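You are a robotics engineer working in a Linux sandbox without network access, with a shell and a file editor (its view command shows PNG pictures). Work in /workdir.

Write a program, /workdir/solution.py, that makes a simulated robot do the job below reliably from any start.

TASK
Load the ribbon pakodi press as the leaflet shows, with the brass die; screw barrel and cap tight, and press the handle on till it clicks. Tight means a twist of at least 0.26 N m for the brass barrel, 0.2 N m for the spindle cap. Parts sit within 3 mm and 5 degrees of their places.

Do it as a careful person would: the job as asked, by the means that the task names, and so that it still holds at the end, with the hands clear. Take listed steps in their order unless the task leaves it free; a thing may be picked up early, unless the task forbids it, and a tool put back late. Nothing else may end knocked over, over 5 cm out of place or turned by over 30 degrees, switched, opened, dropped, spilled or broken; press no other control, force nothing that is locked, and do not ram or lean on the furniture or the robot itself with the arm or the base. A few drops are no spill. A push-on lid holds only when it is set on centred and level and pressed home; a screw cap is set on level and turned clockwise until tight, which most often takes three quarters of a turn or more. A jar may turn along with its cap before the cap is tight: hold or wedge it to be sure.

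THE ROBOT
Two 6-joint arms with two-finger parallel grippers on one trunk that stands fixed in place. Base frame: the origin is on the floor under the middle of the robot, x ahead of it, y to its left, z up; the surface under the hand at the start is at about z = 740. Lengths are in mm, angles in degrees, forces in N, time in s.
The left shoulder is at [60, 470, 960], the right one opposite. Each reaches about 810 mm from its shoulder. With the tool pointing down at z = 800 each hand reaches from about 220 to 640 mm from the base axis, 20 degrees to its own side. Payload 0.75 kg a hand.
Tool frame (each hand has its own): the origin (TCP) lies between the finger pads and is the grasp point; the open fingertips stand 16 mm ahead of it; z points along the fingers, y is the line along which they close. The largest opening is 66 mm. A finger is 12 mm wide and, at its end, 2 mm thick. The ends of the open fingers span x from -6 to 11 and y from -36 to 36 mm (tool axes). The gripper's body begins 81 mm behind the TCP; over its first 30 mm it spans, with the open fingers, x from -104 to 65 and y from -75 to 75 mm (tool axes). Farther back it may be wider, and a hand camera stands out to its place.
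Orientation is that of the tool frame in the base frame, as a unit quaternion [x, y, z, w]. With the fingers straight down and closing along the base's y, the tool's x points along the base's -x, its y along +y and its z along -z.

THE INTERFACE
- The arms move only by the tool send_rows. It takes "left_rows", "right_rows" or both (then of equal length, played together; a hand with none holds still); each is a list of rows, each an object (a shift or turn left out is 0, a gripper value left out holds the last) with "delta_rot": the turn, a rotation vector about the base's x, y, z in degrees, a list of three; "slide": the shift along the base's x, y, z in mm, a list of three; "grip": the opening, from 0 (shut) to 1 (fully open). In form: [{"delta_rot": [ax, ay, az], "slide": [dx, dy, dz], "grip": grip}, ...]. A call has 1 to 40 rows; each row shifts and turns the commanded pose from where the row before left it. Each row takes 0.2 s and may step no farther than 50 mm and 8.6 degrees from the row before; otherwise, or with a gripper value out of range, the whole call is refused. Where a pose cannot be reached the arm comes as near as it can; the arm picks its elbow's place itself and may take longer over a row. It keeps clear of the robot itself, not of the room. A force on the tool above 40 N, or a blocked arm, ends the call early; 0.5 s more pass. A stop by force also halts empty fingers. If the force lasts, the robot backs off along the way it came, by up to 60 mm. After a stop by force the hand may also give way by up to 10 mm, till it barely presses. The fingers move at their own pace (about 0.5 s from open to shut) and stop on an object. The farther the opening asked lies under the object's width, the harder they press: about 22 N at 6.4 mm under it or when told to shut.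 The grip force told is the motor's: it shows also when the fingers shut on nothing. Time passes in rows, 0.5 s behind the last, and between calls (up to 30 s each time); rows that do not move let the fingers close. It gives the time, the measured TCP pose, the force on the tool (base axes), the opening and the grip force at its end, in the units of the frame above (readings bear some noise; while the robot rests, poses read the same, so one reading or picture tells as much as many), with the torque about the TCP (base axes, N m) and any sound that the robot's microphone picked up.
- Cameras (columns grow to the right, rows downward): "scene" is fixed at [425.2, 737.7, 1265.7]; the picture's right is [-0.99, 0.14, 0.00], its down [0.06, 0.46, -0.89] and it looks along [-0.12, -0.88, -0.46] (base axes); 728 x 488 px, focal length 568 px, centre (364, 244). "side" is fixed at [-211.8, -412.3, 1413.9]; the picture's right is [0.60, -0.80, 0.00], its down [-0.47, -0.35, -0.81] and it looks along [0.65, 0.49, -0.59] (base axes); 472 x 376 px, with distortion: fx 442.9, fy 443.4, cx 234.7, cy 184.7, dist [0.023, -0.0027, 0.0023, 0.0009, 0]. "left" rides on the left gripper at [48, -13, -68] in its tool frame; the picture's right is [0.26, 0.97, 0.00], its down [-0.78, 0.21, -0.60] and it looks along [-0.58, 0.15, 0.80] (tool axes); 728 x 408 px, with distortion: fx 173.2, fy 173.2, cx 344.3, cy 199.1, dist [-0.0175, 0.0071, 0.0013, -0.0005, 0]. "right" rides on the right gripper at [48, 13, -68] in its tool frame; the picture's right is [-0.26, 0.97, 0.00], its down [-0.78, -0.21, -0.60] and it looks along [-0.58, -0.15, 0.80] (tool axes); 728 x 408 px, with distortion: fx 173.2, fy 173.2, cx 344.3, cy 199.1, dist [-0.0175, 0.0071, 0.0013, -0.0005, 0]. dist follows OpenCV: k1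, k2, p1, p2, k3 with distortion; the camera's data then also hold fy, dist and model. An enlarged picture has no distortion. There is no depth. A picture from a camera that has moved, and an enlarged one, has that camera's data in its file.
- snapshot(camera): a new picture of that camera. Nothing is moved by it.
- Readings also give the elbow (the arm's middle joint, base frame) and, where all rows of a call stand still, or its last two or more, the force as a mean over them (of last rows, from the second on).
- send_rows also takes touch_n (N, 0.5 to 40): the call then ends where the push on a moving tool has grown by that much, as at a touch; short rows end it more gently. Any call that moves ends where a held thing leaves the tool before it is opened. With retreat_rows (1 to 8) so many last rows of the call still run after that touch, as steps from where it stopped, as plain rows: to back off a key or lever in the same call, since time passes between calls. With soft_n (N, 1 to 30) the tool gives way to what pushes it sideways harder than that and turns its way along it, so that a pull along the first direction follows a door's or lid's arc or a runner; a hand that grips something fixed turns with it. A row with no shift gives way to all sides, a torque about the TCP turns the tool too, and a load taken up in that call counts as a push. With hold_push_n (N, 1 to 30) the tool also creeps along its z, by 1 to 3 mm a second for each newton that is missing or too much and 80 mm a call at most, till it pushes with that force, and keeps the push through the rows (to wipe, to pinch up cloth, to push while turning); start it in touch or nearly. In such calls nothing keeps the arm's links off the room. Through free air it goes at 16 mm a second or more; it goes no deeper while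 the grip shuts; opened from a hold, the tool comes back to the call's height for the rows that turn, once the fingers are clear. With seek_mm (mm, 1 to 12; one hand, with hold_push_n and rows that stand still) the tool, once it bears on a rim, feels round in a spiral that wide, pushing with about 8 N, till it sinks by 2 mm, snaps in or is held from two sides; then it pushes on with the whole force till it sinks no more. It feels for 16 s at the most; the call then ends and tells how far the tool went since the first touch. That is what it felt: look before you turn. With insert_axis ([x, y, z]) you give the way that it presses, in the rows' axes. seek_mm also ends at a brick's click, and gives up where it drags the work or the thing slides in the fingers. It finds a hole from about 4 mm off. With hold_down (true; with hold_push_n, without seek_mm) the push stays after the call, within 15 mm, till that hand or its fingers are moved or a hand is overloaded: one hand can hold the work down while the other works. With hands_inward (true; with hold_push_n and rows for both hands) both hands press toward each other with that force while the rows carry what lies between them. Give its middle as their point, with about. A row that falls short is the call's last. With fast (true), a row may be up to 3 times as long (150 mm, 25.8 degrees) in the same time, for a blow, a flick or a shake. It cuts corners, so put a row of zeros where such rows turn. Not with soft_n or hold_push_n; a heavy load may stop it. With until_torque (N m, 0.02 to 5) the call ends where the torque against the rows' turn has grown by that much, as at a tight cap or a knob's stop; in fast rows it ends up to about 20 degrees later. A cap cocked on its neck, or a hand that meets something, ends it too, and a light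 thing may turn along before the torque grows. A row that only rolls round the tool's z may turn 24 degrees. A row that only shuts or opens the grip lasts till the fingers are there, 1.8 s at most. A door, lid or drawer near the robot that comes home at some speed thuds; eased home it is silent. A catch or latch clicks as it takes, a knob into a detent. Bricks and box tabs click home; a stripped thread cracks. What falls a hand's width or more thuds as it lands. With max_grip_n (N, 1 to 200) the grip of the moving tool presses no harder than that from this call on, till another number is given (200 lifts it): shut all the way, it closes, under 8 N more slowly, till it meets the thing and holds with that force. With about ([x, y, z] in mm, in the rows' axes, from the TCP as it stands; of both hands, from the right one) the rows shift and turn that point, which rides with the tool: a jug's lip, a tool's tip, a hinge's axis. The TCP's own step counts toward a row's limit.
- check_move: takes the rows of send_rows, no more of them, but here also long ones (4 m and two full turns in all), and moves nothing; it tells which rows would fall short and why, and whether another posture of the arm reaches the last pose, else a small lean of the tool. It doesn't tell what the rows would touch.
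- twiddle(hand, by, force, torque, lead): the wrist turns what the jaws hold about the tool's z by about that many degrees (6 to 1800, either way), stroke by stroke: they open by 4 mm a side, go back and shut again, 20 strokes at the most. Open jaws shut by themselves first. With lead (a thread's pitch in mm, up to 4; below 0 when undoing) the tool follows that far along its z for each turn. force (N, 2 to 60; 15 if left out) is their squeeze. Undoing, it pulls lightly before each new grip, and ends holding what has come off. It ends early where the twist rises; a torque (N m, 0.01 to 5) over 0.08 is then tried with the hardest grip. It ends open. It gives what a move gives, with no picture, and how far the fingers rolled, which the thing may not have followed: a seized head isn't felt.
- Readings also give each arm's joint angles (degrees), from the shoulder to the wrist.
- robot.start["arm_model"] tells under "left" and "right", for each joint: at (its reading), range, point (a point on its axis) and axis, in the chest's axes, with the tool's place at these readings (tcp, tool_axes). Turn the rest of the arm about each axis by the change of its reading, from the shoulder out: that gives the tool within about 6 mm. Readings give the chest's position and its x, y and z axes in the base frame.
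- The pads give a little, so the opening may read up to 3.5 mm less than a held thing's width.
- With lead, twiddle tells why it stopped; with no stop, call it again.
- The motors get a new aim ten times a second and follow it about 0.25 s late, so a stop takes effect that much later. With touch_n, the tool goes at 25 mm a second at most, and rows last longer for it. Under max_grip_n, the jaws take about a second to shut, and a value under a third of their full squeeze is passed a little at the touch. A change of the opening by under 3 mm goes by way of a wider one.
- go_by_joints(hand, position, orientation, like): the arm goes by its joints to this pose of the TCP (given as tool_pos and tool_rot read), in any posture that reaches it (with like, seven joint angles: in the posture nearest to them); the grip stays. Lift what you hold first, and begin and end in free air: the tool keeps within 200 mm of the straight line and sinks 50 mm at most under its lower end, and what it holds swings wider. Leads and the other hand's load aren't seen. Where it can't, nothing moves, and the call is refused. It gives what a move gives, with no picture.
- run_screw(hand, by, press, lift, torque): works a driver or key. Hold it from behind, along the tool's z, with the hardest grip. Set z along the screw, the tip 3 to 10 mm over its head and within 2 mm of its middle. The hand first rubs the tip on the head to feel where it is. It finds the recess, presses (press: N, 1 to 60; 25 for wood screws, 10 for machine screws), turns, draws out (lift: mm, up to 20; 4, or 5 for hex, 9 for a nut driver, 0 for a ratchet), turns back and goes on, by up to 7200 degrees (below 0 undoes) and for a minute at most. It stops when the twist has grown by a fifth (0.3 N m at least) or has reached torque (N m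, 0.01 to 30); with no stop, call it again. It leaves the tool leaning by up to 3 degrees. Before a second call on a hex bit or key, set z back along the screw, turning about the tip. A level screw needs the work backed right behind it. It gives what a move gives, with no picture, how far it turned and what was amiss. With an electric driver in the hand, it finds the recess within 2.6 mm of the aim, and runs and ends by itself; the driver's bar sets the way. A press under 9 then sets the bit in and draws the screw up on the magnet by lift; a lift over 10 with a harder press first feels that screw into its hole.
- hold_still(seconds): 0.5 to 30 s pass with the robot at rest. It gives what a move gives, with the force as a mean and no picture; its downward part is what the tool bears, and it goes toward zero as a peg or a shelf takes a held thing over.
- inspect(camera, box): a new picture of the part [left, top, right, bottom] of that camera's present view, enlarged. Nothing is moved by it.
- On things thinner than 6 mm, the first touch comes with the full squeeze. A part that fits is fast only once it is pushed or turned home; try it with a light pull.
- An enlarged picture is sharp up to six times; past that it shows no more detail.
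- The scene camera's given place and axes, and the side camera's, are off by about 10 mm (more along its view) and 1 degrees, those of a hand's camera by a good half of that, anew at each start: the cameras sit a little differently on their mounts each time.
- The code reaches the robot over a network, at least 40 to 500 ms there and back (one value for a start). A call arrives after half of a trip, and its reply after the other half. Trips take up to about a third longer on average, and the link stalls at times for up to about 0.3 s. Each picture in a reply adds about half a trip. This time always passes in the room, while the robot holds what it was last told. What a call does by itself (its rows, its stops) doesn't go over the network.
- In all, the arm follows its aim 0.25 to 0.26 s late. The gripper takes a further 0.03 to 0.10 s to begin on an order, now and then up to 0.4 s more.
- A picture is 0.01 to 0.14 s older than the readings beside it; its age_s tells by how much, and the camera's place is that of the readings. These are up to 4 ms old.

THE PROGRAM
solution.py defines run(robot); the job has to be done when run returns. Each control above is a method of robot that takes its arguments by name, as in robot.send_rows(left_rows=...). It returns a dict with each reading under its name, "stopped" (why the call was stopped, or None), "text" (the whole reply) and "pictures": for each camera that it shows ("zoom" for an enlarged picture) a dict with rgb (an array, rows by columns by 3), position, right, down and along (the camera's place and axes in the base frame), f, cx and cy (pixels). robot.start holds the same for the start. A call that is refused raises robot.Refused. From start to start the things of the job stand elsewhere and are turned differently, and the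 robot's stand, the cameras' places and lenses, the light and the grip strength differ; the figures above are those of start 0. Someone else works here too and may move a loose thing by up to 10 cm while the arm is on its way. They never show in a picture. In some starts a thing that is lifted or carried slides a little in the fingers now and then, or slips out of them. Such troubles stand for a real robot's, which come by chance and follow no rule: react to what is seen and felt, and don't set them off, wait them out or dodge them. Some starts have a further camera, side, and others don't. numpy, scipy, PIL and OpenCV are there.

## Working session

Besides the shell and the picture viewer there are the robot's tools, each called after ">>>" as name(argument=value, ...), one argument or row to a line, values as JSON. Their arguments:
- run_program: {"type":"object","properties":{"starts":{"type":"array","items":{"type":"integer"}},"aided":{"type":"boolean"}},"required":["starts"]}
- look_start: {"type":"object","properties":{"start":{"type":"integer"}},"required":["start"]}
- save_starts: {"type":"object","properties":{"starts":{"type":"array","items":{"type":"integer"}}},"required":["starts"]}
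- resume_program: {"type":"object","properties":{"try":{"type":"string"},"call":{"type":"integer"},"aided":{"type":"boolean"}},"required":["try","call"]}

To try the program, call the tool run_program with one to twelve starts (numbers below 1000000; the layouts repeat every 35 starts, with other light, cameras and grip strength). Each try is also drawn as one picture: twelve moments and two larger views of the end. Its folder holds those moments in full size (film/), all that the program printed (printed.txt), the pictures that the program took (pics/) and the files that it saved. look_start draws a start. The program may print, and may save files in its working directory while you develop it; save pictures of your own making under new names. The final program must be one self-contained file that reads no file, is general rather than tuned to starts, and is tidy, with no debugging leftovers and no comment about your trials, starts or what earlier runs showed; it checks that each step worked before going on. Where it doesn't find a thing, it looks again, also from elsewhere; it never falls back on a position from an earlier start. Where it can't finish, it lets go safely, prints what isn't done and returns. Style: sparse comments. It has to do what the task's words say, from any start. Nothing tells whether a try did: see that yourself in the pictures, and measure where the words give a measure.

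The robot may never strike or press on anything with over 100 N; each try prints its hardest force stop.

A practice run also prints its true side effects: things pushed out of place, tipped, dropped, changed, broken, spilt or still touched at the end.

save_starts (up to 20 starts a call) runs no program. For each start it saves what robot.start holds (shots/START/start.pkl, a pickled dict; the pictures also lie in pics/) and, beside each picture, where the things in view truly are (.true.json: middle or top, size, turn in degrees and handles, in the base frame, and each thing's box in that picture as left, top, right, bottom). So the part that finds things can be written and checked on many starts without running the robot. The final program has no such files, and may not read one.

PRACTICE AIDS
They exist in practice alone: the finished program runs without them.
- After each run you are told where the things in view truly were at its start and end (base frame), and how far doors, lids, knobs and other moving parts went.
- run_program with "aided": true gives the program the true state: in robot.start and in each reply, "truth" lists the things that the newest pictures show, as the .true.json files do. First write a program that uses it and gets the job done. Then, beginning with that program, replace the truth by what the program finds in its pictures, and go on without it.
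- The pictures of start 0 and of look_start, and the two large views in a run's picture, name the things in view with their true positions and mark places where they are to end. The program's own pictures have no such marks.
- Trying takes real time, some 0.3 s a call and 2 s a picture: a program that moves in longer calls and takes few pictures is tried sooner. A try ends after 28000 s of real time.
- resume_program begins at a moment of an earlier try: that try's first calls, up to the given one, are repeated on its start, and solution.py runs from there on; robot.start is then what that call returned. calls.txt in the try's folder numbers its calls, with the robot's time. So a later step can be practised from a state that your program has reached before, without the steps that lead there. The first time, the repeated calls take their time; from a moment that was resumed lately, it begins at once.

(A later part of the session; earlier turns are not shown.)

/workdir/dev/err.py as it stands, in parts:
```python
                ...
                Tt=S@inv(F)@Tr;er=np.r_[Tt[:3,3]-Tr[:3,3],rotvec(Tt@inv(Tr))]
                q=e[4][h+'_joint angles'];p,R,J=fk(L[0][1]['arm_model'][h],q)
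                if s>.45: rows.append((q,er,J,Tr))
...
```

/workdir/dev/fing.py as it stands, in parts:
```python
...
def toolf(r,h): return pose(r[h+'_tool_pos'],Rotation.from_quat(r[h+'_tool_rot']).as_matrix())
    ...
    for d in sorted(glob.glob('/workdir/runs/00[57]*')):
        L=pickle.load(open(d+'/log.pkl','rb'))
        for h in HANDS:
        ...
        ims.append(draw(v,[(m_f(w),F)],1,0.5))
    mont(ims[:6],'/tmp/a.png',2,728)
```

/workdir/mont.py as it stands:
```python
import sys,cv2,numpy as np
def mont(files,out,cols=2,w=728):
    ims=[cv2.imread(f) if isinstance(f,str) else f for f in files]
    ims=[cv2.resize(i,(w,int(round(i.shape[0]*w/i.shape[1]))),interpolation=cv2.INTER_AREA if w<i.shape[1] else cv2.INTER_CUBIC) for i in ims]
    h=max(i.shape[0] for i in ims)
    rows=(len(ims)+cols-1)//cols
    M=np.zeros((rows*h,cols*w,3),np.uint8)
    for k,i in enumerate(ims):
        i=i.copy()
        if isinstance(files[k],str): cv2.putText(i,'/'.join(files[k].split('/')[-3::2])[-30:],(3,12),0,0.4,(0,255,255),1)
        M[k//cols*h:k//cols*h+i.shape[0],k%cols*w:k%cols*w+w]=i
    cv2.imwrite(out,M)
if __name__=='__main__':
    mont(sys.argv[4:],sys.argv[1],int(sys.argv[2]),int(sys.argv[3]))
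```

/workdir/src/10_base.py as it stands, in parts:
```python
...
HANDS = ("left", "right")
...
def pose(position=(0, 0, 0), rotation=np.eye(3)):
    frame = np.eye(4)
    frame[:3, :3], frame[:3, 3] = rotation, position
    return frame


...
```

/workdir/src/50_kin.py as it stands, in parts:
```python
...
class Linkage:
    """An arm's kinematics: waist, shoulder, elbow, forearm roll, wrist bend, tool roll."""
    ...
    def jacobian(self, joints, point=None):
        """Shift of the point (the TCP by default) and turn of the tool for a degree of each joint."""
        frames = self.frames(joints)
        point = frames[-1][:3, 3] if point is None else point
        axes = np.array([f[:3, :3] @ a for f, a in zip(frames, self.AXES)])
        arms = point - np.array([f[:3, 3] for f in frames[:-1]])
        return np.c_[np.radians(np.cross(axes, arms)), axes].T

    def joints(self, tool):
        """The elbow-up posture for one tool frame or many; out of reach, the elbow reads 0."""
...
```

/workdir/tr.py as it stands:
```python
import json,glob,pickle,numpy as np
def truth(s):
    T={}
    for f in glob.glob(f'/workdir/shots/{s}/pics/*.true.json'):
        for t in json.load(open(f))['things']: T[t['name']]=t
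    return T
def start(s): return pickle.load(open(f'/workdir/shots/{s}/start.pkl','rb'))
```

```bash
cd /workdir/dev; cat > fric.py <<'E'
from fing import *
exec(open('/workdir/src/50_kin.py').read())
ims=[]
def sc(x,y,xr,yr,t):
    im=np.full((160,240,3),255,np.uint8);cv2.line(im,(120,0),(120,160),(200,200,200));cv2.line(im,(0,80),(240,80),(200,200,200));cv2.rectangle(im,(0,0),(239,159),0)
    for a,b in zip(x,y):cv2.circle(im,(int(120+np.clip(a/xr,-1,1)*115),int(80-b/yr*80)),2,(200,0,0),-1)
    cv2.putText(im,t,(2,12),0,.4,0);return im
for d in sorted(glob.glob('/workdir/runs/008*')):
    L=pickle.load(open(d+'/log.pkl','rb'))
    for h in HANDS:
        K=Linkage(L[0][1],h)
        E=[e for e in L if e[0]=='go' and e[1]==h];rows=[];prev=None
        for e in E[1:51]:
            r=e[4];q=K.joints(toolf(r,h));J=K.jacobian(q)
            lag=K.joints(pose(e[2],e[3]))-q
            tau=J[:3].T@r.get(h+'_mean force',r[h+'_wrist_force'])*180/np.pi/1000+J[3:].T@r[h+'_moment']
            if prev is not None: rows.append((q-prev,lag,tau,np.abs(q)-np.abs(np.delete(r[h+'_joint angles'],2))))
            prev=q
        dq,lag,tau,df=map(np.array,zip(*rows))
        print(d[-7:],h,'lag+',np.array([np.median(lag[dq[:,j]>.25,j]) for j in range(6)]),'lag-',np.array([np.median(lag[dq[:,j]<-.25,j]) for j in range(6)]),'k',np.array([np.polyfit(lag[:,j],tau[:,j],1)[0] for j in range(6)]),'corr',np.array([np.corrcoef(lag[:,j],tau[:,j])[0,1] for j in range(6)]))
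        if len(ims)<24: ims+=[sc(dq[:,j],lag[:,j],1.5,1.5,'dq-lag %d'%j) for j in range(6)]+[sc(lag[:,j],tau[:,j],1.5,[1,4,4,.2,1,.2][j],'lag-tau') for j in range(6)]
print(df.mean(0),df.std(0),q,r[h+'_joint angles'])
mont(ims,'/tmp/a.png',6,240)
E
python3 fric.py
```

```text
start14 left lag+ [-0.28  0.42 -0.03  1.52 -0.06 -1.29] lag- [-0.44 -1.08 -0.62  1.48 -0.19 -1.26] k [-0.31 -0.75 -2.59 -0.04 -0.5   0.01] corr [-0.34 -0.73 -0.7  -0.26 -0.18  0.06]
start14 right lag+ [ 0.49  0.18  0.35 -1.66 -0.25  1.61] lag- [ 0.37 -1.02 -0.35 -1.66 -0.7   1.9 ] k [-0.46 -0.46 -2.39  0.02 -1.34  0.  ] corr [-0.39 -0.45 -0.6   0.11 -0.62  0.01]
start34 left lag+ [-0.3   0.2  -0.31  1.05  0.07 -1.03] lag- [-0.33 -0.78 -0.59  1.02  0.28 -1.06] k [-0.41 -0.68 -1.34 -0.02 -0.28 -0.01] corr [-0.25 -0.56 -0.51 -0.07 -0.14 -0.06]
start34 right lag+ [ 0.44  0.03  0.57 -1.45 -0.36  1.27] lag- [ 0.29 -1.02 -0.25 -1.5  -0.52  1.45] k [ 0.06 -0.64 -2.34 -0.03 -0.17 -0.03] corr [ 0.06 -0.54 -0.79 -0.17 -0.05 -0.19]
_start8 left lag+ [-0.25  0.28 -0.27  1.26  0.14 -1.25] lag- [-0.42 -0.91 -0.74  1.28 -0.07 -1.  ] k [-0.67 -0.82 -3.64 -0.05 -0.57  0.01] corr [-0.45 -0.65 -0.76 -0.21 -0.21  0.07]
_start8 right lag+ [-0.18  0.05  0.13  1.47 -0.14 -1.19] lag- [-0.41 -1.27 -0.69  1.2  -0.25 -1.05] k [-0.04 -0.64 -3.6  -0.05 -1.32 -0.03] corr [-0.03 -0.53 -0.86 -0.17 -0.38 -0.15]
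[  0.03  11.22 -11.17   0.06  -0.09   0.14] [0.04 0.04 0.06 0.09 0.08 0.11] [27.28 22.6  84.38 -5.61 41.17  6.78] [27.3, 11.4, 0.0, 95.5, -5.6, 41.3, 6.6]
```

View /tmp/a.png

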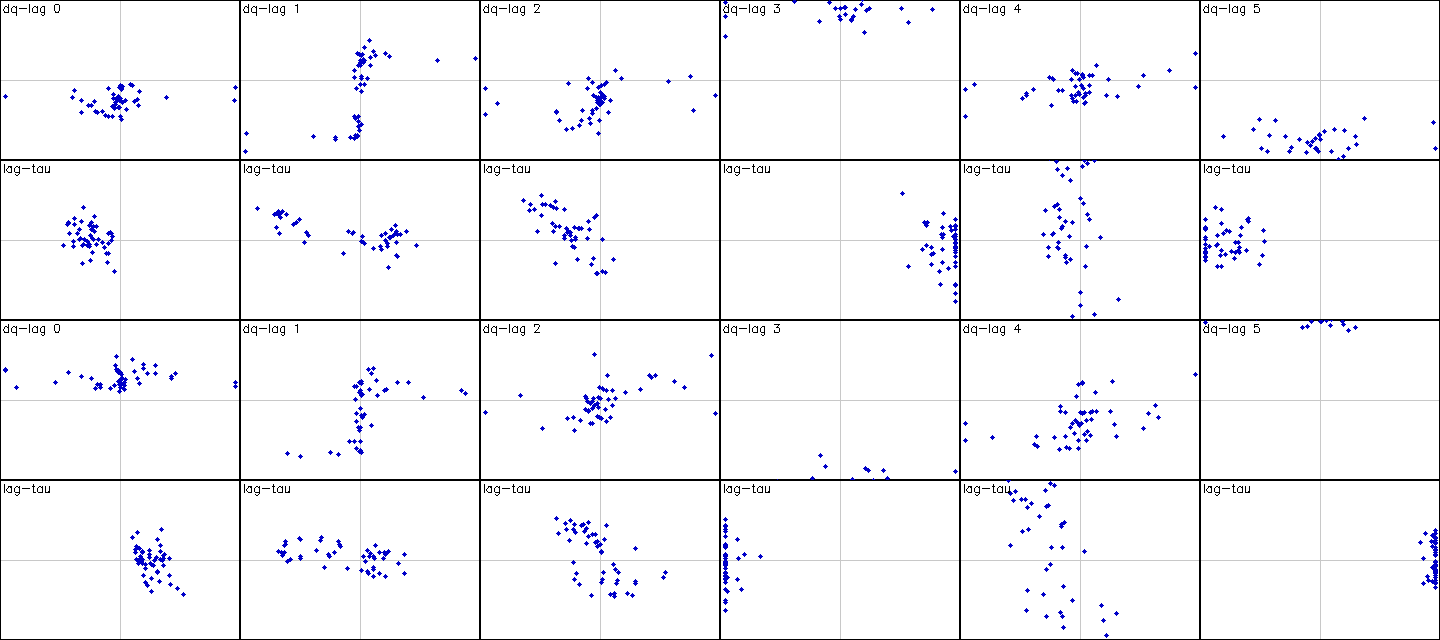

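```bash
cd /workdir && ls -la . src dev runs && cat src/10_base.py src/20_shape.py src/30_view.py
```

```text
.:
total 48
drwxr-xr-x  8 agent agent 4096 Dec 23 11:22 .
drwxr-xr-x 22 root  root  4096 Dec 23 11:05 ..
drwxr-xr-x  3 agent agent 4096 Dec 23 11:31 dev
-rw-r--r--  1 agent agent  735 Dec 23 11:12 mont.py
drwxr-xr-x  2 agent agent 4096 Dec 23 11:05 pics
drwxr-xr-x 15 agent agent 4096 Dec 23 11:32 runs
drwxr-xr-x 37 agent agent 4096 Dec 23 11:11 shots
-rw-r--r--  1 agent agent 4909 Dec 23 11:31 solution.py
drwxr-xr-x  2 agent agent 4096 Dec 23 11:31 src
drwxr-xr-x  3 agent agent 4096 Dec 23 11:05 start0
-rw-r--r--  1 agent agent  275 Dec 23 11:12 tr.py

dev:
total 48
drwxr-xr-x 3 agent agent 4096 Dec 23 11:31 .
drwxr-xr-x 8 agent agent 4096 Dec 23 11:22 ..
drwxr-xr-x 2 agent agent 4096 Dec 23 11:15 __pycache__
-rw-r--r-- 1 agent agent 1055 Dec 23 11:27 ba.py
-rw-r--r-- 1 agent agent 1151 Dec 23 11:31 err.py
-rw-r--r-- 1 agent agent 1312 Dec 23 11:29 fing.py
-rw-r--r-- 1 agent agent 2520 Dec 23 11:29 fing2.py
-rw-r--r-- 1 agent agent 1579 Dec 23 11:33 fric.py
-rw-r--r-- 1 agent agent 1623 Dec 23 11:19 lay.py
-rw-r--r-- 1 agent agent 2292 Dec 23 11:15 lib0.py
-rw-r--r-- 1 agent agent 4682 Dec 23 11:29 shapefit.py

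runs:
total 60
drwxr-xr-x 15 agent agent 4096 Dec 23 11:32 .
drwxr-xr-x  8 agent agent 4096 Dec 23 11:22 ..
drwxr-xr-x  4 agent agent 4096 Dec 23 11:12 003_start0
drwxr-xr-x  4 agent agent 4096 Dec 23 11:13 004_start0
drwxr-xr-x  4 agent agent 4096 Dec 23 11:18 005_start10
drwxr-xr-x  4 agent agent 4096 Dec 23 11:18 005_start21
drwxr-xr-x  4 agent agent 4096 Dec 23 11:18 005_start5
drwxr-xr-x  4 agent agent 4096 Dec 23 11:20 006_start1
drwxr-xr-x  4 agent agent 4096 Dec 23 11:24 007_start13
drwxr-xr-x  4 agent agent 4096 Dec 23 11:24 007_start27
drwxr-xr-x  4 agent agent 4096 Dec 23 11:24 007_start32
drwxr-xr-x  4 agent agent 4096 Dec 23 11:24 007_start41
drwxr-xr-x  4 agent agent 4096 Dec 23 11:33 008_start14
drwxr-xr-x  4 agent agent 4096 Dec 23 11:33 008_start34
drwxr-xr-x  4 agent agent 4096 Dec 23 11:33 008_start8

src:
total 32
drwxr-xr-x 2 agent agent 4096 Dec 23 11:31 .
drwxr-xr-x 8 agent agent 4096 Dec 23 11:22 ..
-rw-r--r-- 1 agent agent 1691 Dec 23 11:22 10_base.py
-rw-r--r-- 1 agent agent 3142 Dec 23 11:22 20_shape.py
-rw-r--r-- 1 agent agent 3668 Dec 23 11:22 30_view.py
-rw-r--r-- 1 agent agent 4188 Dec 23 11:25 40_fit.py
-rw-r--r-- 1 agent agent 2540 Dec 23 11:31 50_kin.py
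"""Loads the ribbon pakodi press: die, barrel, dough, piston, spindle cap, handle.

The parts are found by fitting their known shapes to the hand cameras' pictures, and every
grasp and insertion is steered by such fits. Lengths are in mm, angles in degrees.
"""
import cv2
import numpy as np
from scipy.spatial import ConvexHull
from scipy.spatial.transform import Rotation

X, Y, Z = np.eye(3)
HANDS = ("left", "right")


class Trouble(Exception):
    """A step did not work out."""


# ---------------------------------------------------------------- geometry

def norm(v):
    return np.linalg.norm(v, axis=-1)


def unit(v):
    v = np.asarray(v, float)
    return v / np.maximum(norm(v), 1e-9)[..., None]


def rot(vector):
    return Rotation.from_rotvec(vector, degrees=True).as_matrix()


def rotvec(matrix):
    return Rotation.from_matrix(matrix[..., :3, :3]).as_rotvec(degrees=True)


def pose(position=(0, 0, 0), rotation=np.eye(3)):
    frame = np.eye(4)
    frame[:3, :3], frame[:3, 3] = rotation, position
    return frame


def inv(frame):
    return np.linalg.inv(frame)


def apply(frame, points):
    return points @ frame[:3, :3].T + frame[:3, 3]


def shifted(frame, shift):
    return pose(shift) @ frame


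def turned(frame, vector, about):
    rotation = rot(vector)
    return pose(about - rotation @ about, rotation) @ frame


def swing(a, b):
    """The shortest turn that takes direction a to direction b."""
    cross = np.cross(a, b)
    return unit(cross) * np.degrees(np.arctan2(norm(cross), np.dot(a, b)))


def heading(v):
    return np.degrees(np.arctan2(v[1], v[0]))


def wrap(angle, period=360.0):
    return (angle + period / 2) % period - period / 2


# ---------------------------------------------------------------- shapes

class Lathed:
    """A solid of turned pieces, each (origin, axis, profile of (radius, height) points)."""

    def __init__(self, *pieces, spacing=2.5):
        self.pieces = []
        points, tangents = [], []
        for origin, axis, profile, *smooth in pieces:
            frame = pose(origin, rot(swing(Z, unit(axis))))
            profile = np.array(profile, float)
            self.pieces.append((frame, profile))
            for r, z in () if smooth else np.unique(profile[profile[:, 0] > 0], axis=0):
                a = np.linspace(0, 2 * np.pi, 4 * int(1.6 * r / spacing + 3), endpoint=False)
                points.append(apply(frame, np.c_[r * np.cos(a), r * np.sin(a), z + 0 * a]))
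                tangents.append(np.c_[-np.sin(a), np.cos(a), 0 * a] @ frame[:3, :3].T)
        self.spacing = spacing
        self.points, self.tangents = np.vstack(points), np.vstack(tangents)

    def edges(self, eye):
        """Points and directions of the creases and outlines that show from eye."""
        points, tangents = [self.points], [self.tangents]
        for frame, profile in self.pieces:
            e = (eye - frame[:3, 3]) @ frame[:3, :3]
            for (r0, z0), (r1, z1) in zip(profile, profile[1:]):
                count = int(abs(z1 - z0) / self.spacing * 1.5)
                if count < 1:
                    continue
                cosine = (r0 + (r1 - r0) * (e[2] - z0) / (z1 - z0)) / max(norm(e[:2]), 1e-6)
                for side in (-1, 1) if abs(cosine) < 1 else ():
                    a = np.arctan2(e[1], e[0]) + side * np.arccos(cosine)
                    ends = apply(frame, np.array([[r * np.cos(a), r * np.sin(a), z] for r, z in ((r0, z0), (r1, z1))]))
                    points.append(ends[0] + np.outer((np.arange(count) + 0.5) / count, ends[1] - ends[0]))
                    tangents.append(np.tile(unit(ends[1] - ends[0]), (count, 1)))
        points, tangents = np.vstack(points), np.vstack(tangents)
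        shown = ~self.hides(eye, points)
        return points[shown], tangents[shown]

    def hides(self, eye, points):
        """Which of the points lie behind this solid, seen from eye."""
        hidden = np.zeros(len(points), bool)
        last = 1 - 0.3 / norm(points - eye)[:, None]
        for frame, profile in self.pieces:
            e = (eye - frame[:3, 3]) @ frame[:3, :3]
            d = (points - eye) @ frame[:3, :3]
            (r0, z0), (dr, dz) = profile[:-1].T, np.diff(profile, axis=0).T
            dz = np.where(dz == 0, 1e-3, dz)
            r_eye, r_rate = r0 + dr / dz * (e[2] - z0), dr / dz * d[:, 2:]
            a = (d[:, :2] ** 2).sum(1)[:, None] - r_rate ** 2
            b = (d[:, :2] @ e[:2])[:, None] - r_eye * r_rate
            square = b * b - a * (e[:2] @ e[:2] - r_eye ** 2)
            root = np.sqrt(np.abs(square))
            for t in ((-b - root) / (a + 1e-12), (-b + root) / (a + 1e-12)):
                along = (e[2] + t * d[:, 2:] - z0) / dz
                hidden |= ((square > 0) & (t > 0) & (t < last) & (along >= 0) & (along <= 1)).any(1)
        return hidden


# ---------------------------------------------------------------- pictures

class View:
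    """A picture, with its camera's frame (x right, y down, z ahead)."""

    def __init__(self, picture, frame):
        self.rgb, self.frame = np.asarray(picture["rgb"]), frame
        self.eye = frame[:3, 3]
        self.f = np.array([picture["f"], picture.get("fy", picture["f"])])
        self.centre = np.array([picture["cx"], picture["cy"]]) - 0.5
        self.dist = picture.get("dist")
        self.size = np.array(self.rgb.shape[1::-1])
        self.levels = {}

    def project(self, points):
        c = (points - self.eye) @ self.frame[:3, :3]
        xy = c[..., :2] / np.maximum(c[..., 2:], 1.0)
        if self.dist is not None:
            k1, k2, p1, p2, k3 = self.dist
            x, y = np.moveaxis(np.clip(xy, -4, 4), -1, 0)
            r2 = x * x + y * y
            gain = 1 + r2 * (k1 + r2 * (k2 + r2 * k3))
            xy = np.stack([x * gain + 2 * p1 * x * y + p2 * (r2 + 2 * x * x),
                           y * gain + 2 * p2 * x * y + p1 * (r2 + 2 * y * y)], -1)
        return xy * self.f + self.centre

    def inside(self, pixels, margin=3):
        return ((pixels > margin) & (pixels < self.size - 1 - margin)).all(-1)

    def level(self, step):
        """The smoothed picture at 1/step of its size, its slopes, and the grain of these."""
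        if step not in self.levels:
            image = self.rgb.astype(np.float32)
            if step > 1:
                image = cv2.resize(image, None, fx=1 / step, fy=1 / step, interpolation=cv2.INTER_AREA)
            image = cv2.GaussianBlur(image, (0, 0), 0.8)
            gx, gy = (cv2.Sobel(image, -1, i, 1 - i, scale=1 / 8) for i in (1, 0))
            self.levels[step] = image, gx, gy, np.median(norm(gx[::4, ::4]))
        return self.levels[step]

    def crossings(self, pixels, normals, reach, step=1, keep=6):
        """Offsets and weights of the picture's edges along each normal."""
        image, gx, gy, grain = self.level(step)
        s = np.arange(-reach - 1, reach + 2)
        at = ((pixels[:, None] + 0.5) / step - 0.5 + s[:, None] * normals[:, None]).astype(np.float32)
        light, gx, gy = (cv2.remap(m, at, None, cv2.INTER_LINEAR, borderMode=cv2.BORDER_REPLICATE)
                         for m in (image, gx, gy))
        nx, ny = normals.T.astype(np.float32)[:, :, None, None]
        across, along = norm(gx * nx + gy * ny), norm(gy * nx - gx * ny)[:, 1:-1]
        before, peak, after = across[:, :-2], across[:, 1:-1], across[:, 2:]
        clear = np.maximum(peak - 2.0 * along - grain, 0) / (0.4 + grain + 0.012 * light[:, 1:-1].mean(-1))
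        weight = np.where((peak > before) & (peak >= after), clear / (1 + clear), 0)
        offset = s[1:-1] + np.clip(0.5 * (after - before) / np.maximum(2 * peak - before - after, 1e-6), -0.5, 0.5)
        best = np.argsort(-weight, axis=1)[:, :keep]
        return step * np.take_along_axis(offset, best, 1), np.take_along_axis(weight, best, 1)


def outline(view, shape, frame, screens=()):
    """The shape's edge points that show in the view: their places, pixels and normals."""
    points, tangents = shape.edges(apply(inv(frame), view.eye))
    points, tangents = apply(frame, points), tangents @ frame[:3, :3].T
    shown = view.inside(view.project(points))
    for screen, place in screens:
        back = inv(place)
        shown[shown] = ~screen.hides(apply(back, view.eye), apply(back, points[shown]))
    points, tangents = points[shown], tangents[shown]
    pixels = view.project(points)
    run = unit(view.project(points + 0.05 * tangents) - pixels)
    return points, pixels, run[:, ::-1] * (-1, 1)
```

```bash
cd /workdir && cat src/40_fit.py src/50_kin.py && cat dev/lib0.py dev/shapefit.py
```

```text
def edge_maps(view, step):
    """For eight directions, how clearly an edge runs that way near each pixel."""
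    image, gx, gy, grain = view.level(step)
    xx, yy, xy = (gx * gx).sum(-1), (gy * gy).sum(-1), (gx * gy).sum(-1)
    clear = np.maximum(np.sqrt(xx + yy) - 2 * grain, 0) / (2 + grain + 0.05 * image.mean(-1))
    angle = np.arctan2(2 * xy, xx - yy)
    return [cv2.blur(cv2.dilate(clear / (1 + clear) * np.maximum(np.cos(angle - k * np.pi / 4), 0) ** 4, None), (3, 3))
            for k in range(8)]


def direction_bins(normals):
    return np.round(np.arctan2(normals[..., 1], normals[..., 0]) * 8 / np.pi).astype(int) % 8


def rough_places(view, shape, guess, spread, screens, count=3):
    """The shifts of the guess, within about 2.5 spreads, where its outline matches best."""
    step, found = 4 if view.dist is None else 2, []
    maps = np.array(edge_maps(view, step))
    points = outline(view, shape, guess)[0]
    if len(points) < 20:
        return []
    ray = points.mean(0) - view.eye
    depth = max(ray @ view.frame[:3, 2], 20)
    reach = int(np.clip(2.5 * spread * view.f[0] / depth / step, 2, 60))
    maps = np.pad(maps, ((0, 0), (reach, reach + 1), (reach, reach + 1)), constant_values=0.15)
    span = min(2 * spread / norm(ray), 0.25)
    for scale in 1 + np.linspace(-span, span, 2 * int(span / 0.05) + 3):
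        frame = shifted(guess, (scale - 1) * ray)
        _, pixels, normals = outline(view, shape, frame, screens)
        if len(pixels) < 20:
            continue
        thin = slice(None, None, len(pixels) // 200 + 1)
        votes = np.mean([maps[k, v:v + 2 * reach + 1, u:u + 2 * reach + 1]
                         for (u, v), k in zip((pixels[thin] / step).astype(int), direction_bins(normals[thin]))], 0)
        for _ in range(2):
            v, u = np.unravel_index(votes.argmax(), votes.shape)
            shift = view.frame[:3, :2] @ (np.array([u, v]) - reach) * step * scale * depth / view.f[0]
            found.append((votes[v, u], shifted(frame, shift)))
            votes[max(v - 4, 0):v + 5, max(u - 4, 0):u + 5] = 0
    return [frame for _, frame in sorted(found, key=lambda pair: -pair[0])[:count]]


def refine(view, shape, frame, guess, spread, tilt, screens, widths):
    """Pulls the shape's edges onto the picture's; gives the frame and the share that matches."""
    stiffness = np.repeat([spread, tilt], 3) ** -2.0
    score = 0.0
    for width in widths:
        points, pixels, normals = outline(view, shape, frame, screens)
        if len(points) < 20:
            return frame, 0.0
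        step = 2 if width >= 3 else 1
        offsets, weights = view.crossings(pixels, normals, int(3.5 * width / step) + 2, step)
        middle = points.mean(0)
        motions = [*np.eye(3), *(np.cross(axis, points - middle) * np.pi / 180 for axis in np.eye(3))]
        slopes = np.array([((view.project(points + 0.01 * m) - pixels) * normals).sum(1) / 0.01 for m in motions]).T
        away = np.r_[middle - apply(guess @ inv(frame), middle), rotvec(frame @ inv(guess))]
        change = np.zeros(6)
        for sigma in np.geomspace(width, 0.6 * width, 8):
            belief = weights * np.exp(-0.5 * ((offsets - (slopes @ change)[:, None]) / sigma) ** 2)
            score = belief.max(1).sum() / (len(points) + 10)
            belief *= 0.15 / sigma ** 2 / (0.3 + belief.sum(1, keepdims=True))
            change = np.linalg.solve((slopes.T * belief.sum(1)) @ slopes + np.diag(stiffness),
                                     slopes.T @ (belief * offsets).sum(1) - stiffness * away)
        frame = shifted(turned(frame, change[3:], middle), change[:3])
    return frame, score


def fit(view, shape, guess, spread, tilt, screens=()):
    """The frame near the guess (to about spread mm and tilt degrees) that suits the view best."""
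    tries = [refine(view, shape, guess, guess, spread, tilt, screens, (8, 4, 2.5))]
    tries += [refine(view, shape, start, guess, spread, tilt, screens, (5, 3, 2.5))
              for start in rough_places(view, shape, guess, spread, screens)]
    frame = max(tries, key=lambda pair: pair[1])[0]
    return refine(view, shape, frame, guess, spread, tilt, screens, (2.5, 2, 1.6))


# ---------------------------------------------------------------- arms

class Linkage:
    """An arm's kinematics: waist, shoulder, elbow, forearm roll, wrist bend, tool roll."""

    AXES = (Z, Y, Y, Z, Y, Z)

    def __init__(self, start, hand):
        model = start["arm_model"][hand]
        shoulder, elbow, wrist = np.array(model["point"])[[1, 3, 5]]
        self.shoulder = shoulder + start["chest position"]
        self.upper, self.fore, self.hand = norm(elbow - shoulder), norm(wrist - elbow), norm(model["tcp"] - wrist)

    def frames(self, joints):
        frames = [pose(self.shoulder)]
        turns = rot(np.array(self.AXES) * joints[:, None])
        for turn, length in zip(turns, (0, self.upper, self.fore, 0, 0, self.hand)):
            frames.append(frames[-1] @ pose(turn[:, 2] * length, turn))
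        return frames

    def tool(self, joints):
        return self.frames(joints)[-1]

    def jacobian(self, joints, point=None):
        """Shift of the point (the TCP by default) and turn of the tool for a degree of each joint."""
        frames = self.frames(joints)
        point = frames[-1][:3, 3] if point is None else point
        axes = np.array([f[:3, :3] @ a for f, a in zip(frames, self.AXES)])
        arms = point - np.array([f[:3, 3] for f in frames[:-1]])
        return np.c_[np.radians(np.cross(axes, arms)), axes].T

    def joints(self, tool):
        """The elbow-up posture for one tool frame or many; out of reach, the elbow reads 0."""
        x, y, z = np.moveaxis(tool[..., :3, 3] - self.hand * tool[..., :3, 2] - self.shoulder, -1, 0)
        cosine = (x * x + y * y + z * z - self.upper ** 2 - self.fore ** 2) / (2 * self.upper * self.fore)
        waist, elbow = np.arctan2(y, x), np.arccos(np.clip(cosine, -1, 1))
        shoulder = np.arctan2(np.hypot(x, y), z) - np.arctan2(self.fore * np.sin(elbow),
                                                              self.upper + self.fore * np.cos(elbow))
        forearm = Rotation.from_euler("ZY", np.stack([waist, shoulder + elbow], -1))
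        m = forearm.inv().as_matrix() @ tool[..., :3, :3]
        return np.degrees(np.stack([waist, shoulder, elbow, np.arctan2(m[..., 1, 2], m[..., 0, 2]),
                                    np.arccos(np.clip(m[..., 2, 2], -1, 1)),
                                    np.arctan2(m[..., 2, 1], -m[..., 2, 0])], -1))


def leaning(azimuth, lean):
    """Tool axes that point down and lean toward the azimuth, with the camera underneath."""
    return rot(Z * azimuth) @ rot(Y * (180 - lean))


import numpy as np, pickle, time
from scipy.spatial.transform import Rotation as Rot
DOWN=np.diag([-1.,1,-1])
def rv(v): return Rot.from_rotvec(v,degrees=True).as_matrix()
def vr(R): return Rot.from_matrix(R).as_rotvec(degrees=True)
def fk(m,q):
    R=np.eye(3);t=np.zeros(3);P=[];A=[]
    for j in range(7):
        a=np.array(m['axis'][j]);p=np.array(m['point'][j])
        if not a.any(): continue
        a=a/np.linalg.norm(a)
        P.append(R@p+t);A.append(R@a)
        Q=rv(a*(q[j]-m['at'][j]))
        t=R@(p-Q@p)+t;R=R@Q
    tcp=R@m['tcp']+t
    J=np.array([np.r_[np.cross(a,tcp-p)*np.pi/180,a] for p,a in zip(P,A)]).T
    return tcp+[0,0,960],R@np.array(m['tool_axes']).T,J
class Rig:
    def __init__(s,robot):
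        s.robot=robot;s.r=robot.start;s.log=[]
        s.cmd={h:[np.array(s.r[h+'_tool_pos']),Rot.from_quat(s.r[h+'_tool_rot']).as_matrix()] for h in('left','right')}
        s.T={t['name']:t for t in robot.start.get('truth',[])}
        s.log.append(('start',{k:v for k,v in s.r.items() if k!='pictures'}))
    def go(s,h,p=None,R=None,grip=None,step=35,wait=0,**k):
        p0,R0=s.cmd[h]
        p=p0 if p is None else np.array(p,float);R=R0 if R is None else R
        d=p-p0;w=vr(R@R0.T)
        n=int(max(1,np.ceil(np.linalg.norm(d)/step),np.ceil(np.linalg.norm(w)/8)))
        rows=[dict(slide=list(d/n),delta_rot=list(w/n)) for i in range(n)]+[{}]*wait
        if grip is not None: rows[0]['grip']=grip
        s.r=s.robot.send_rows(**{h+'_rows':rows},**k)
        s.cmd[h]=[p,R]
        if s.r['stopped']: print('stopped',s.r['stopped'])
        s.log.append(('go',h,p,R,{k:v for k,v in s.r.items() if k not in('pictures','text')}))
        return s.r
    def snap(s,c,tag=''):
        p=s.robot.snapshot(camera=c)['pictures'][c]
        s.log.append(('pic',c,tag,p,{k:v for k,v in s.r.items() if k not in('pictures','text')}));return p
    def zoom(s,c,box,tag=''):
        p=s.robot.inspect(camera=c,box=[int(b) for b in box])['pictures']['zoom']
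        s.log.append(('zoom',c,tag,p,{k:v for k,v in s.r.items() if k not in('pictures','text')}));return p
    def save(s): pickle.dump(s.log,open('log.pkl','wb'))
def proj(p,X):
    d=np.atleast_2d(X)-p['position'];z=d@p['along']
    return np.c_[d@p['right']/z*p['f']+p['cx'],d@p['down']/z*p['f']+p['cy']],z
import sys,pickle,json,glob
sys.path.insert(0,'/workdir')
for f in ('10_base','20_shape','30_view'): exec(open(f'/workdir/src/{f}.py').read())
from mont import mont
from tr import truth
np.set_printoptions(suppress=True,linewidth=200,precision=2)
def camframe(p):
    u,_,vt=np.linalg.svd(np.column_stack([p['right'],p['down'],p['along']]))
    return pose(p['position'],u@vt)
def loadpng(f):
    p=json.load(open(f[:-4]+'.json'));p['rgb']=cv2.imread(f)[...,::-1].copy();return p
def tframe(t):
    y=t['yaw'];c=np.array([*t['centre'][:2],t['foot_top_z'][0]])
    F=pose(c,rot(Z*y))
    return F@pose([0,-22,0],rot(Z*90)) if t['name']=='press stand' else F
def draw(view,items,scale=1,gamma=0.7,crop=False):
    im=(255*(view.rgb[...,::-1]/255.)**gamma).astype('uint8')
    im=cv2.resize(im,None,fx=scale,fy=scale,interpolation=cv2.INTER_CUBIC);A=[]
    for k,it in enumerate(items):
        _,px,_=outline(view,*it);A.append(px)
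        for u in (px+.5)*scale-.5: cv2.circle(im,tuple(int(x*16) for x in u),14,[(255,0,255),(255,255,0),(0,0,255)][k%3],-1,cv2.LINE_AA,4)
    if crop:
        A=np.vstack(A)*scale;c=(A.min(0)+A.max(0))/2;r=int((A.max(0)-A.min(0)).max()*0.56)
        im=cv2.getRectSubPix(im,(2*r,2*r),tuple(c))
    return im
exec(open('/workdir/src/40_fit.py').read())
O=(0,0,0)
def m_die(R=24.5,c=.6,d=.6,db=.6):
    cb=db
    return Lathed((O,Z,[(0,0),(R-cb,0),(R,db),(R,4-d),(R-c,4),(0,4)]))
def m_barrel(R=25.,r=22.1,F=28,f0=68,f1=73,c=1,d=1,cb=1.,tb=11):
    return Lathed((O,Z,[(r,0),(R-cb,0),(R,cb),(R,tb),(R,f0),(F,f0),(F,f1),(R,f1),(R,90-d),(R-c,90),(r,90),(r,0)]))
def m_dough(R=18.8,c=4,d=4,db=4):
    cb=db
    return Lathed((O,Z,[(0,0),(R-cb,0),(R,db),(R,66-d),(R-c,66),(0,66)]))
def m_piston(R=21.5,h=8,c=1,cb=1,r=7,cs=1):
    return Lathed((O,Z,[(0,0),(R-cb,0),(R,cb),(R,h-c),(R-c,h),(r,h),(r,26-cs),(r-cs,26),(0,26)]),spacing=2)
def m_cap(R=29.2,h=25,c=2.4,d=3,b=11,bh=37,s=5,sh=91,t=4,tc=1.2):
    return Lathed((O,Z,[(0,0),(R,0),(R,h-d),(R-c,h),(b,h),(b,bh),(s,bh),(s,sh),(t,sh),(t,105-tc),(t-tc,105),(0,105)]))
def m_handle(R=12,c=2,z=19,b=4,g=7,g0=20,g1=24,g2=50,ra=5.5,rb=5):
    return Lathed((O,Z,[(0,0),(R,0),(R,26-c),(R-c,26),(0,26)]),*[((0,0,z),s*X,[(b,12),(b,g0),(ra,g0),(g,g1),(g,g2),(rb,54),(0,54)]) for s in(1,-0.9999+Y*0) ],spacing=2) if 0 else \
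      Lathed((O,Z,[(0,0),(R,0),(R,26-c),(R-c,26),(0,26)]),((0,0,z),X,[(0,-54),(rb,-54),(g,-g2),(g,-g1),(ra,-g0),(b,-g0),(b,g0),(ra,g0),(g,g1),(g,g2),(rb,54),(0,54)]),spacing=2)
def m_stand(R=35.9,r=25.35,c=2,d=2,zb=80,zl=88,rh=18.4,t=7.26,a0=37,z0=84,a1=64,z1=74.1,a2=71.66,z2=66,a3=88,F=88,f0=13.9,f1=13.9,h1=8,f2=9,h2=16):
    P=[(O,Z,[(rh,zb),(R,zb),(R,102),(r+c,102),(r,102-d),(r,zl),(rh,zl),(rh,zb)])]
    for k in range(3):
        u=rot(Z*120*k)@X
        for A,B in(((a0,z0),(a1,z1)),((a2,z2),(a3,12))):
            A=u*A[0]+Z*A[1];B=u*B[0]+Z*B[1];l=norm(B-A)
            P.append((A,B-A,[(0,0),(t,0),(t,l),(0,l)],'smooth'))
        P.append((u*F,Z,[(0,0),(f0,0),(f1,h1),(f2,h2),(0,h2)]))
    return Lathed(*P,spacing=3)
import inspect,os
MOD={'slotted die':m_die,'brass barrel':m_barrel,'dough roll':m_dough,'brass piston':m_piston,'spindle cap':m_cap,'cross handle':m_handle,'press stand':m_stand}
def defaults(f): return {k:v.default for k,v in inspect.signature(f).parameters.items()}
def views(name,runs):
    out=[]
    for d in runs:
        L=pickle.load(open(d+'/log.pkl','rb'))
        T={t['name']:t for t in L[0][1]['truth']}
        for e in L:
            if e[0]=='zoom' and e[2]==name: out.append((View(e[3],camframe(e[3])),tframe(T[name]),d,e[1],e[4]))
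    return out
def bundle(f,par,free,V,Fs,widths):
    for width in widths:
        sh=f(**par);alts=[f(**{**par,k:par[k]+1e-3}) for k in free]
        H=np.eye(len(free))*3.;g=np.zeros(len(free));sc=[]
        for i,v in enumerate(V):
            Fs[i],s=refine(v,sh,Fs[i],Fs[i],5,2,(),(width,width));sc.append(s);F=Fs[i]
            pts,px,n=outline(v,sh,F)
            off,w=v.crossings(px,n,int(3*width)+2)
            b=w*np.exp(-.5*(off/(width*.7))**2);b/=(0.3+b.sum(1,keepdims=True))
            mid=pts.mean(0);M=[*np.eye(3),*(np.cross(a,pts-mid)*np.pi/180 for a in np.eye(3))]
            from scipy.spatial import cKDTree
            for a in alts:
                p2=outline(v,a,F)[0];dd,j=cKDTree(p2).query(pts);M.append(np.where(dd[:,None]<0.02,(p2[j]-pts)/1e-3,0))
            J=np.array([((v.project(pts+.01*m)-px)*n).sum(1)/.01 for m in M]).T
            A=(J.T*b.sum(1))@J;r=J.T@(b*off).sum(1)
            K=A[6:,:6]@np.linalg.inv(A[:6,:6]+np.eye(6)*.1)
            H+=A[6:,6:]-K@A[:6,6:];g+=r[6:]-K@r[:6]
        dx=np.linalg.solve(H,g)
        for k,x in zip(free,dx): par[k]+=x
    return sc
```

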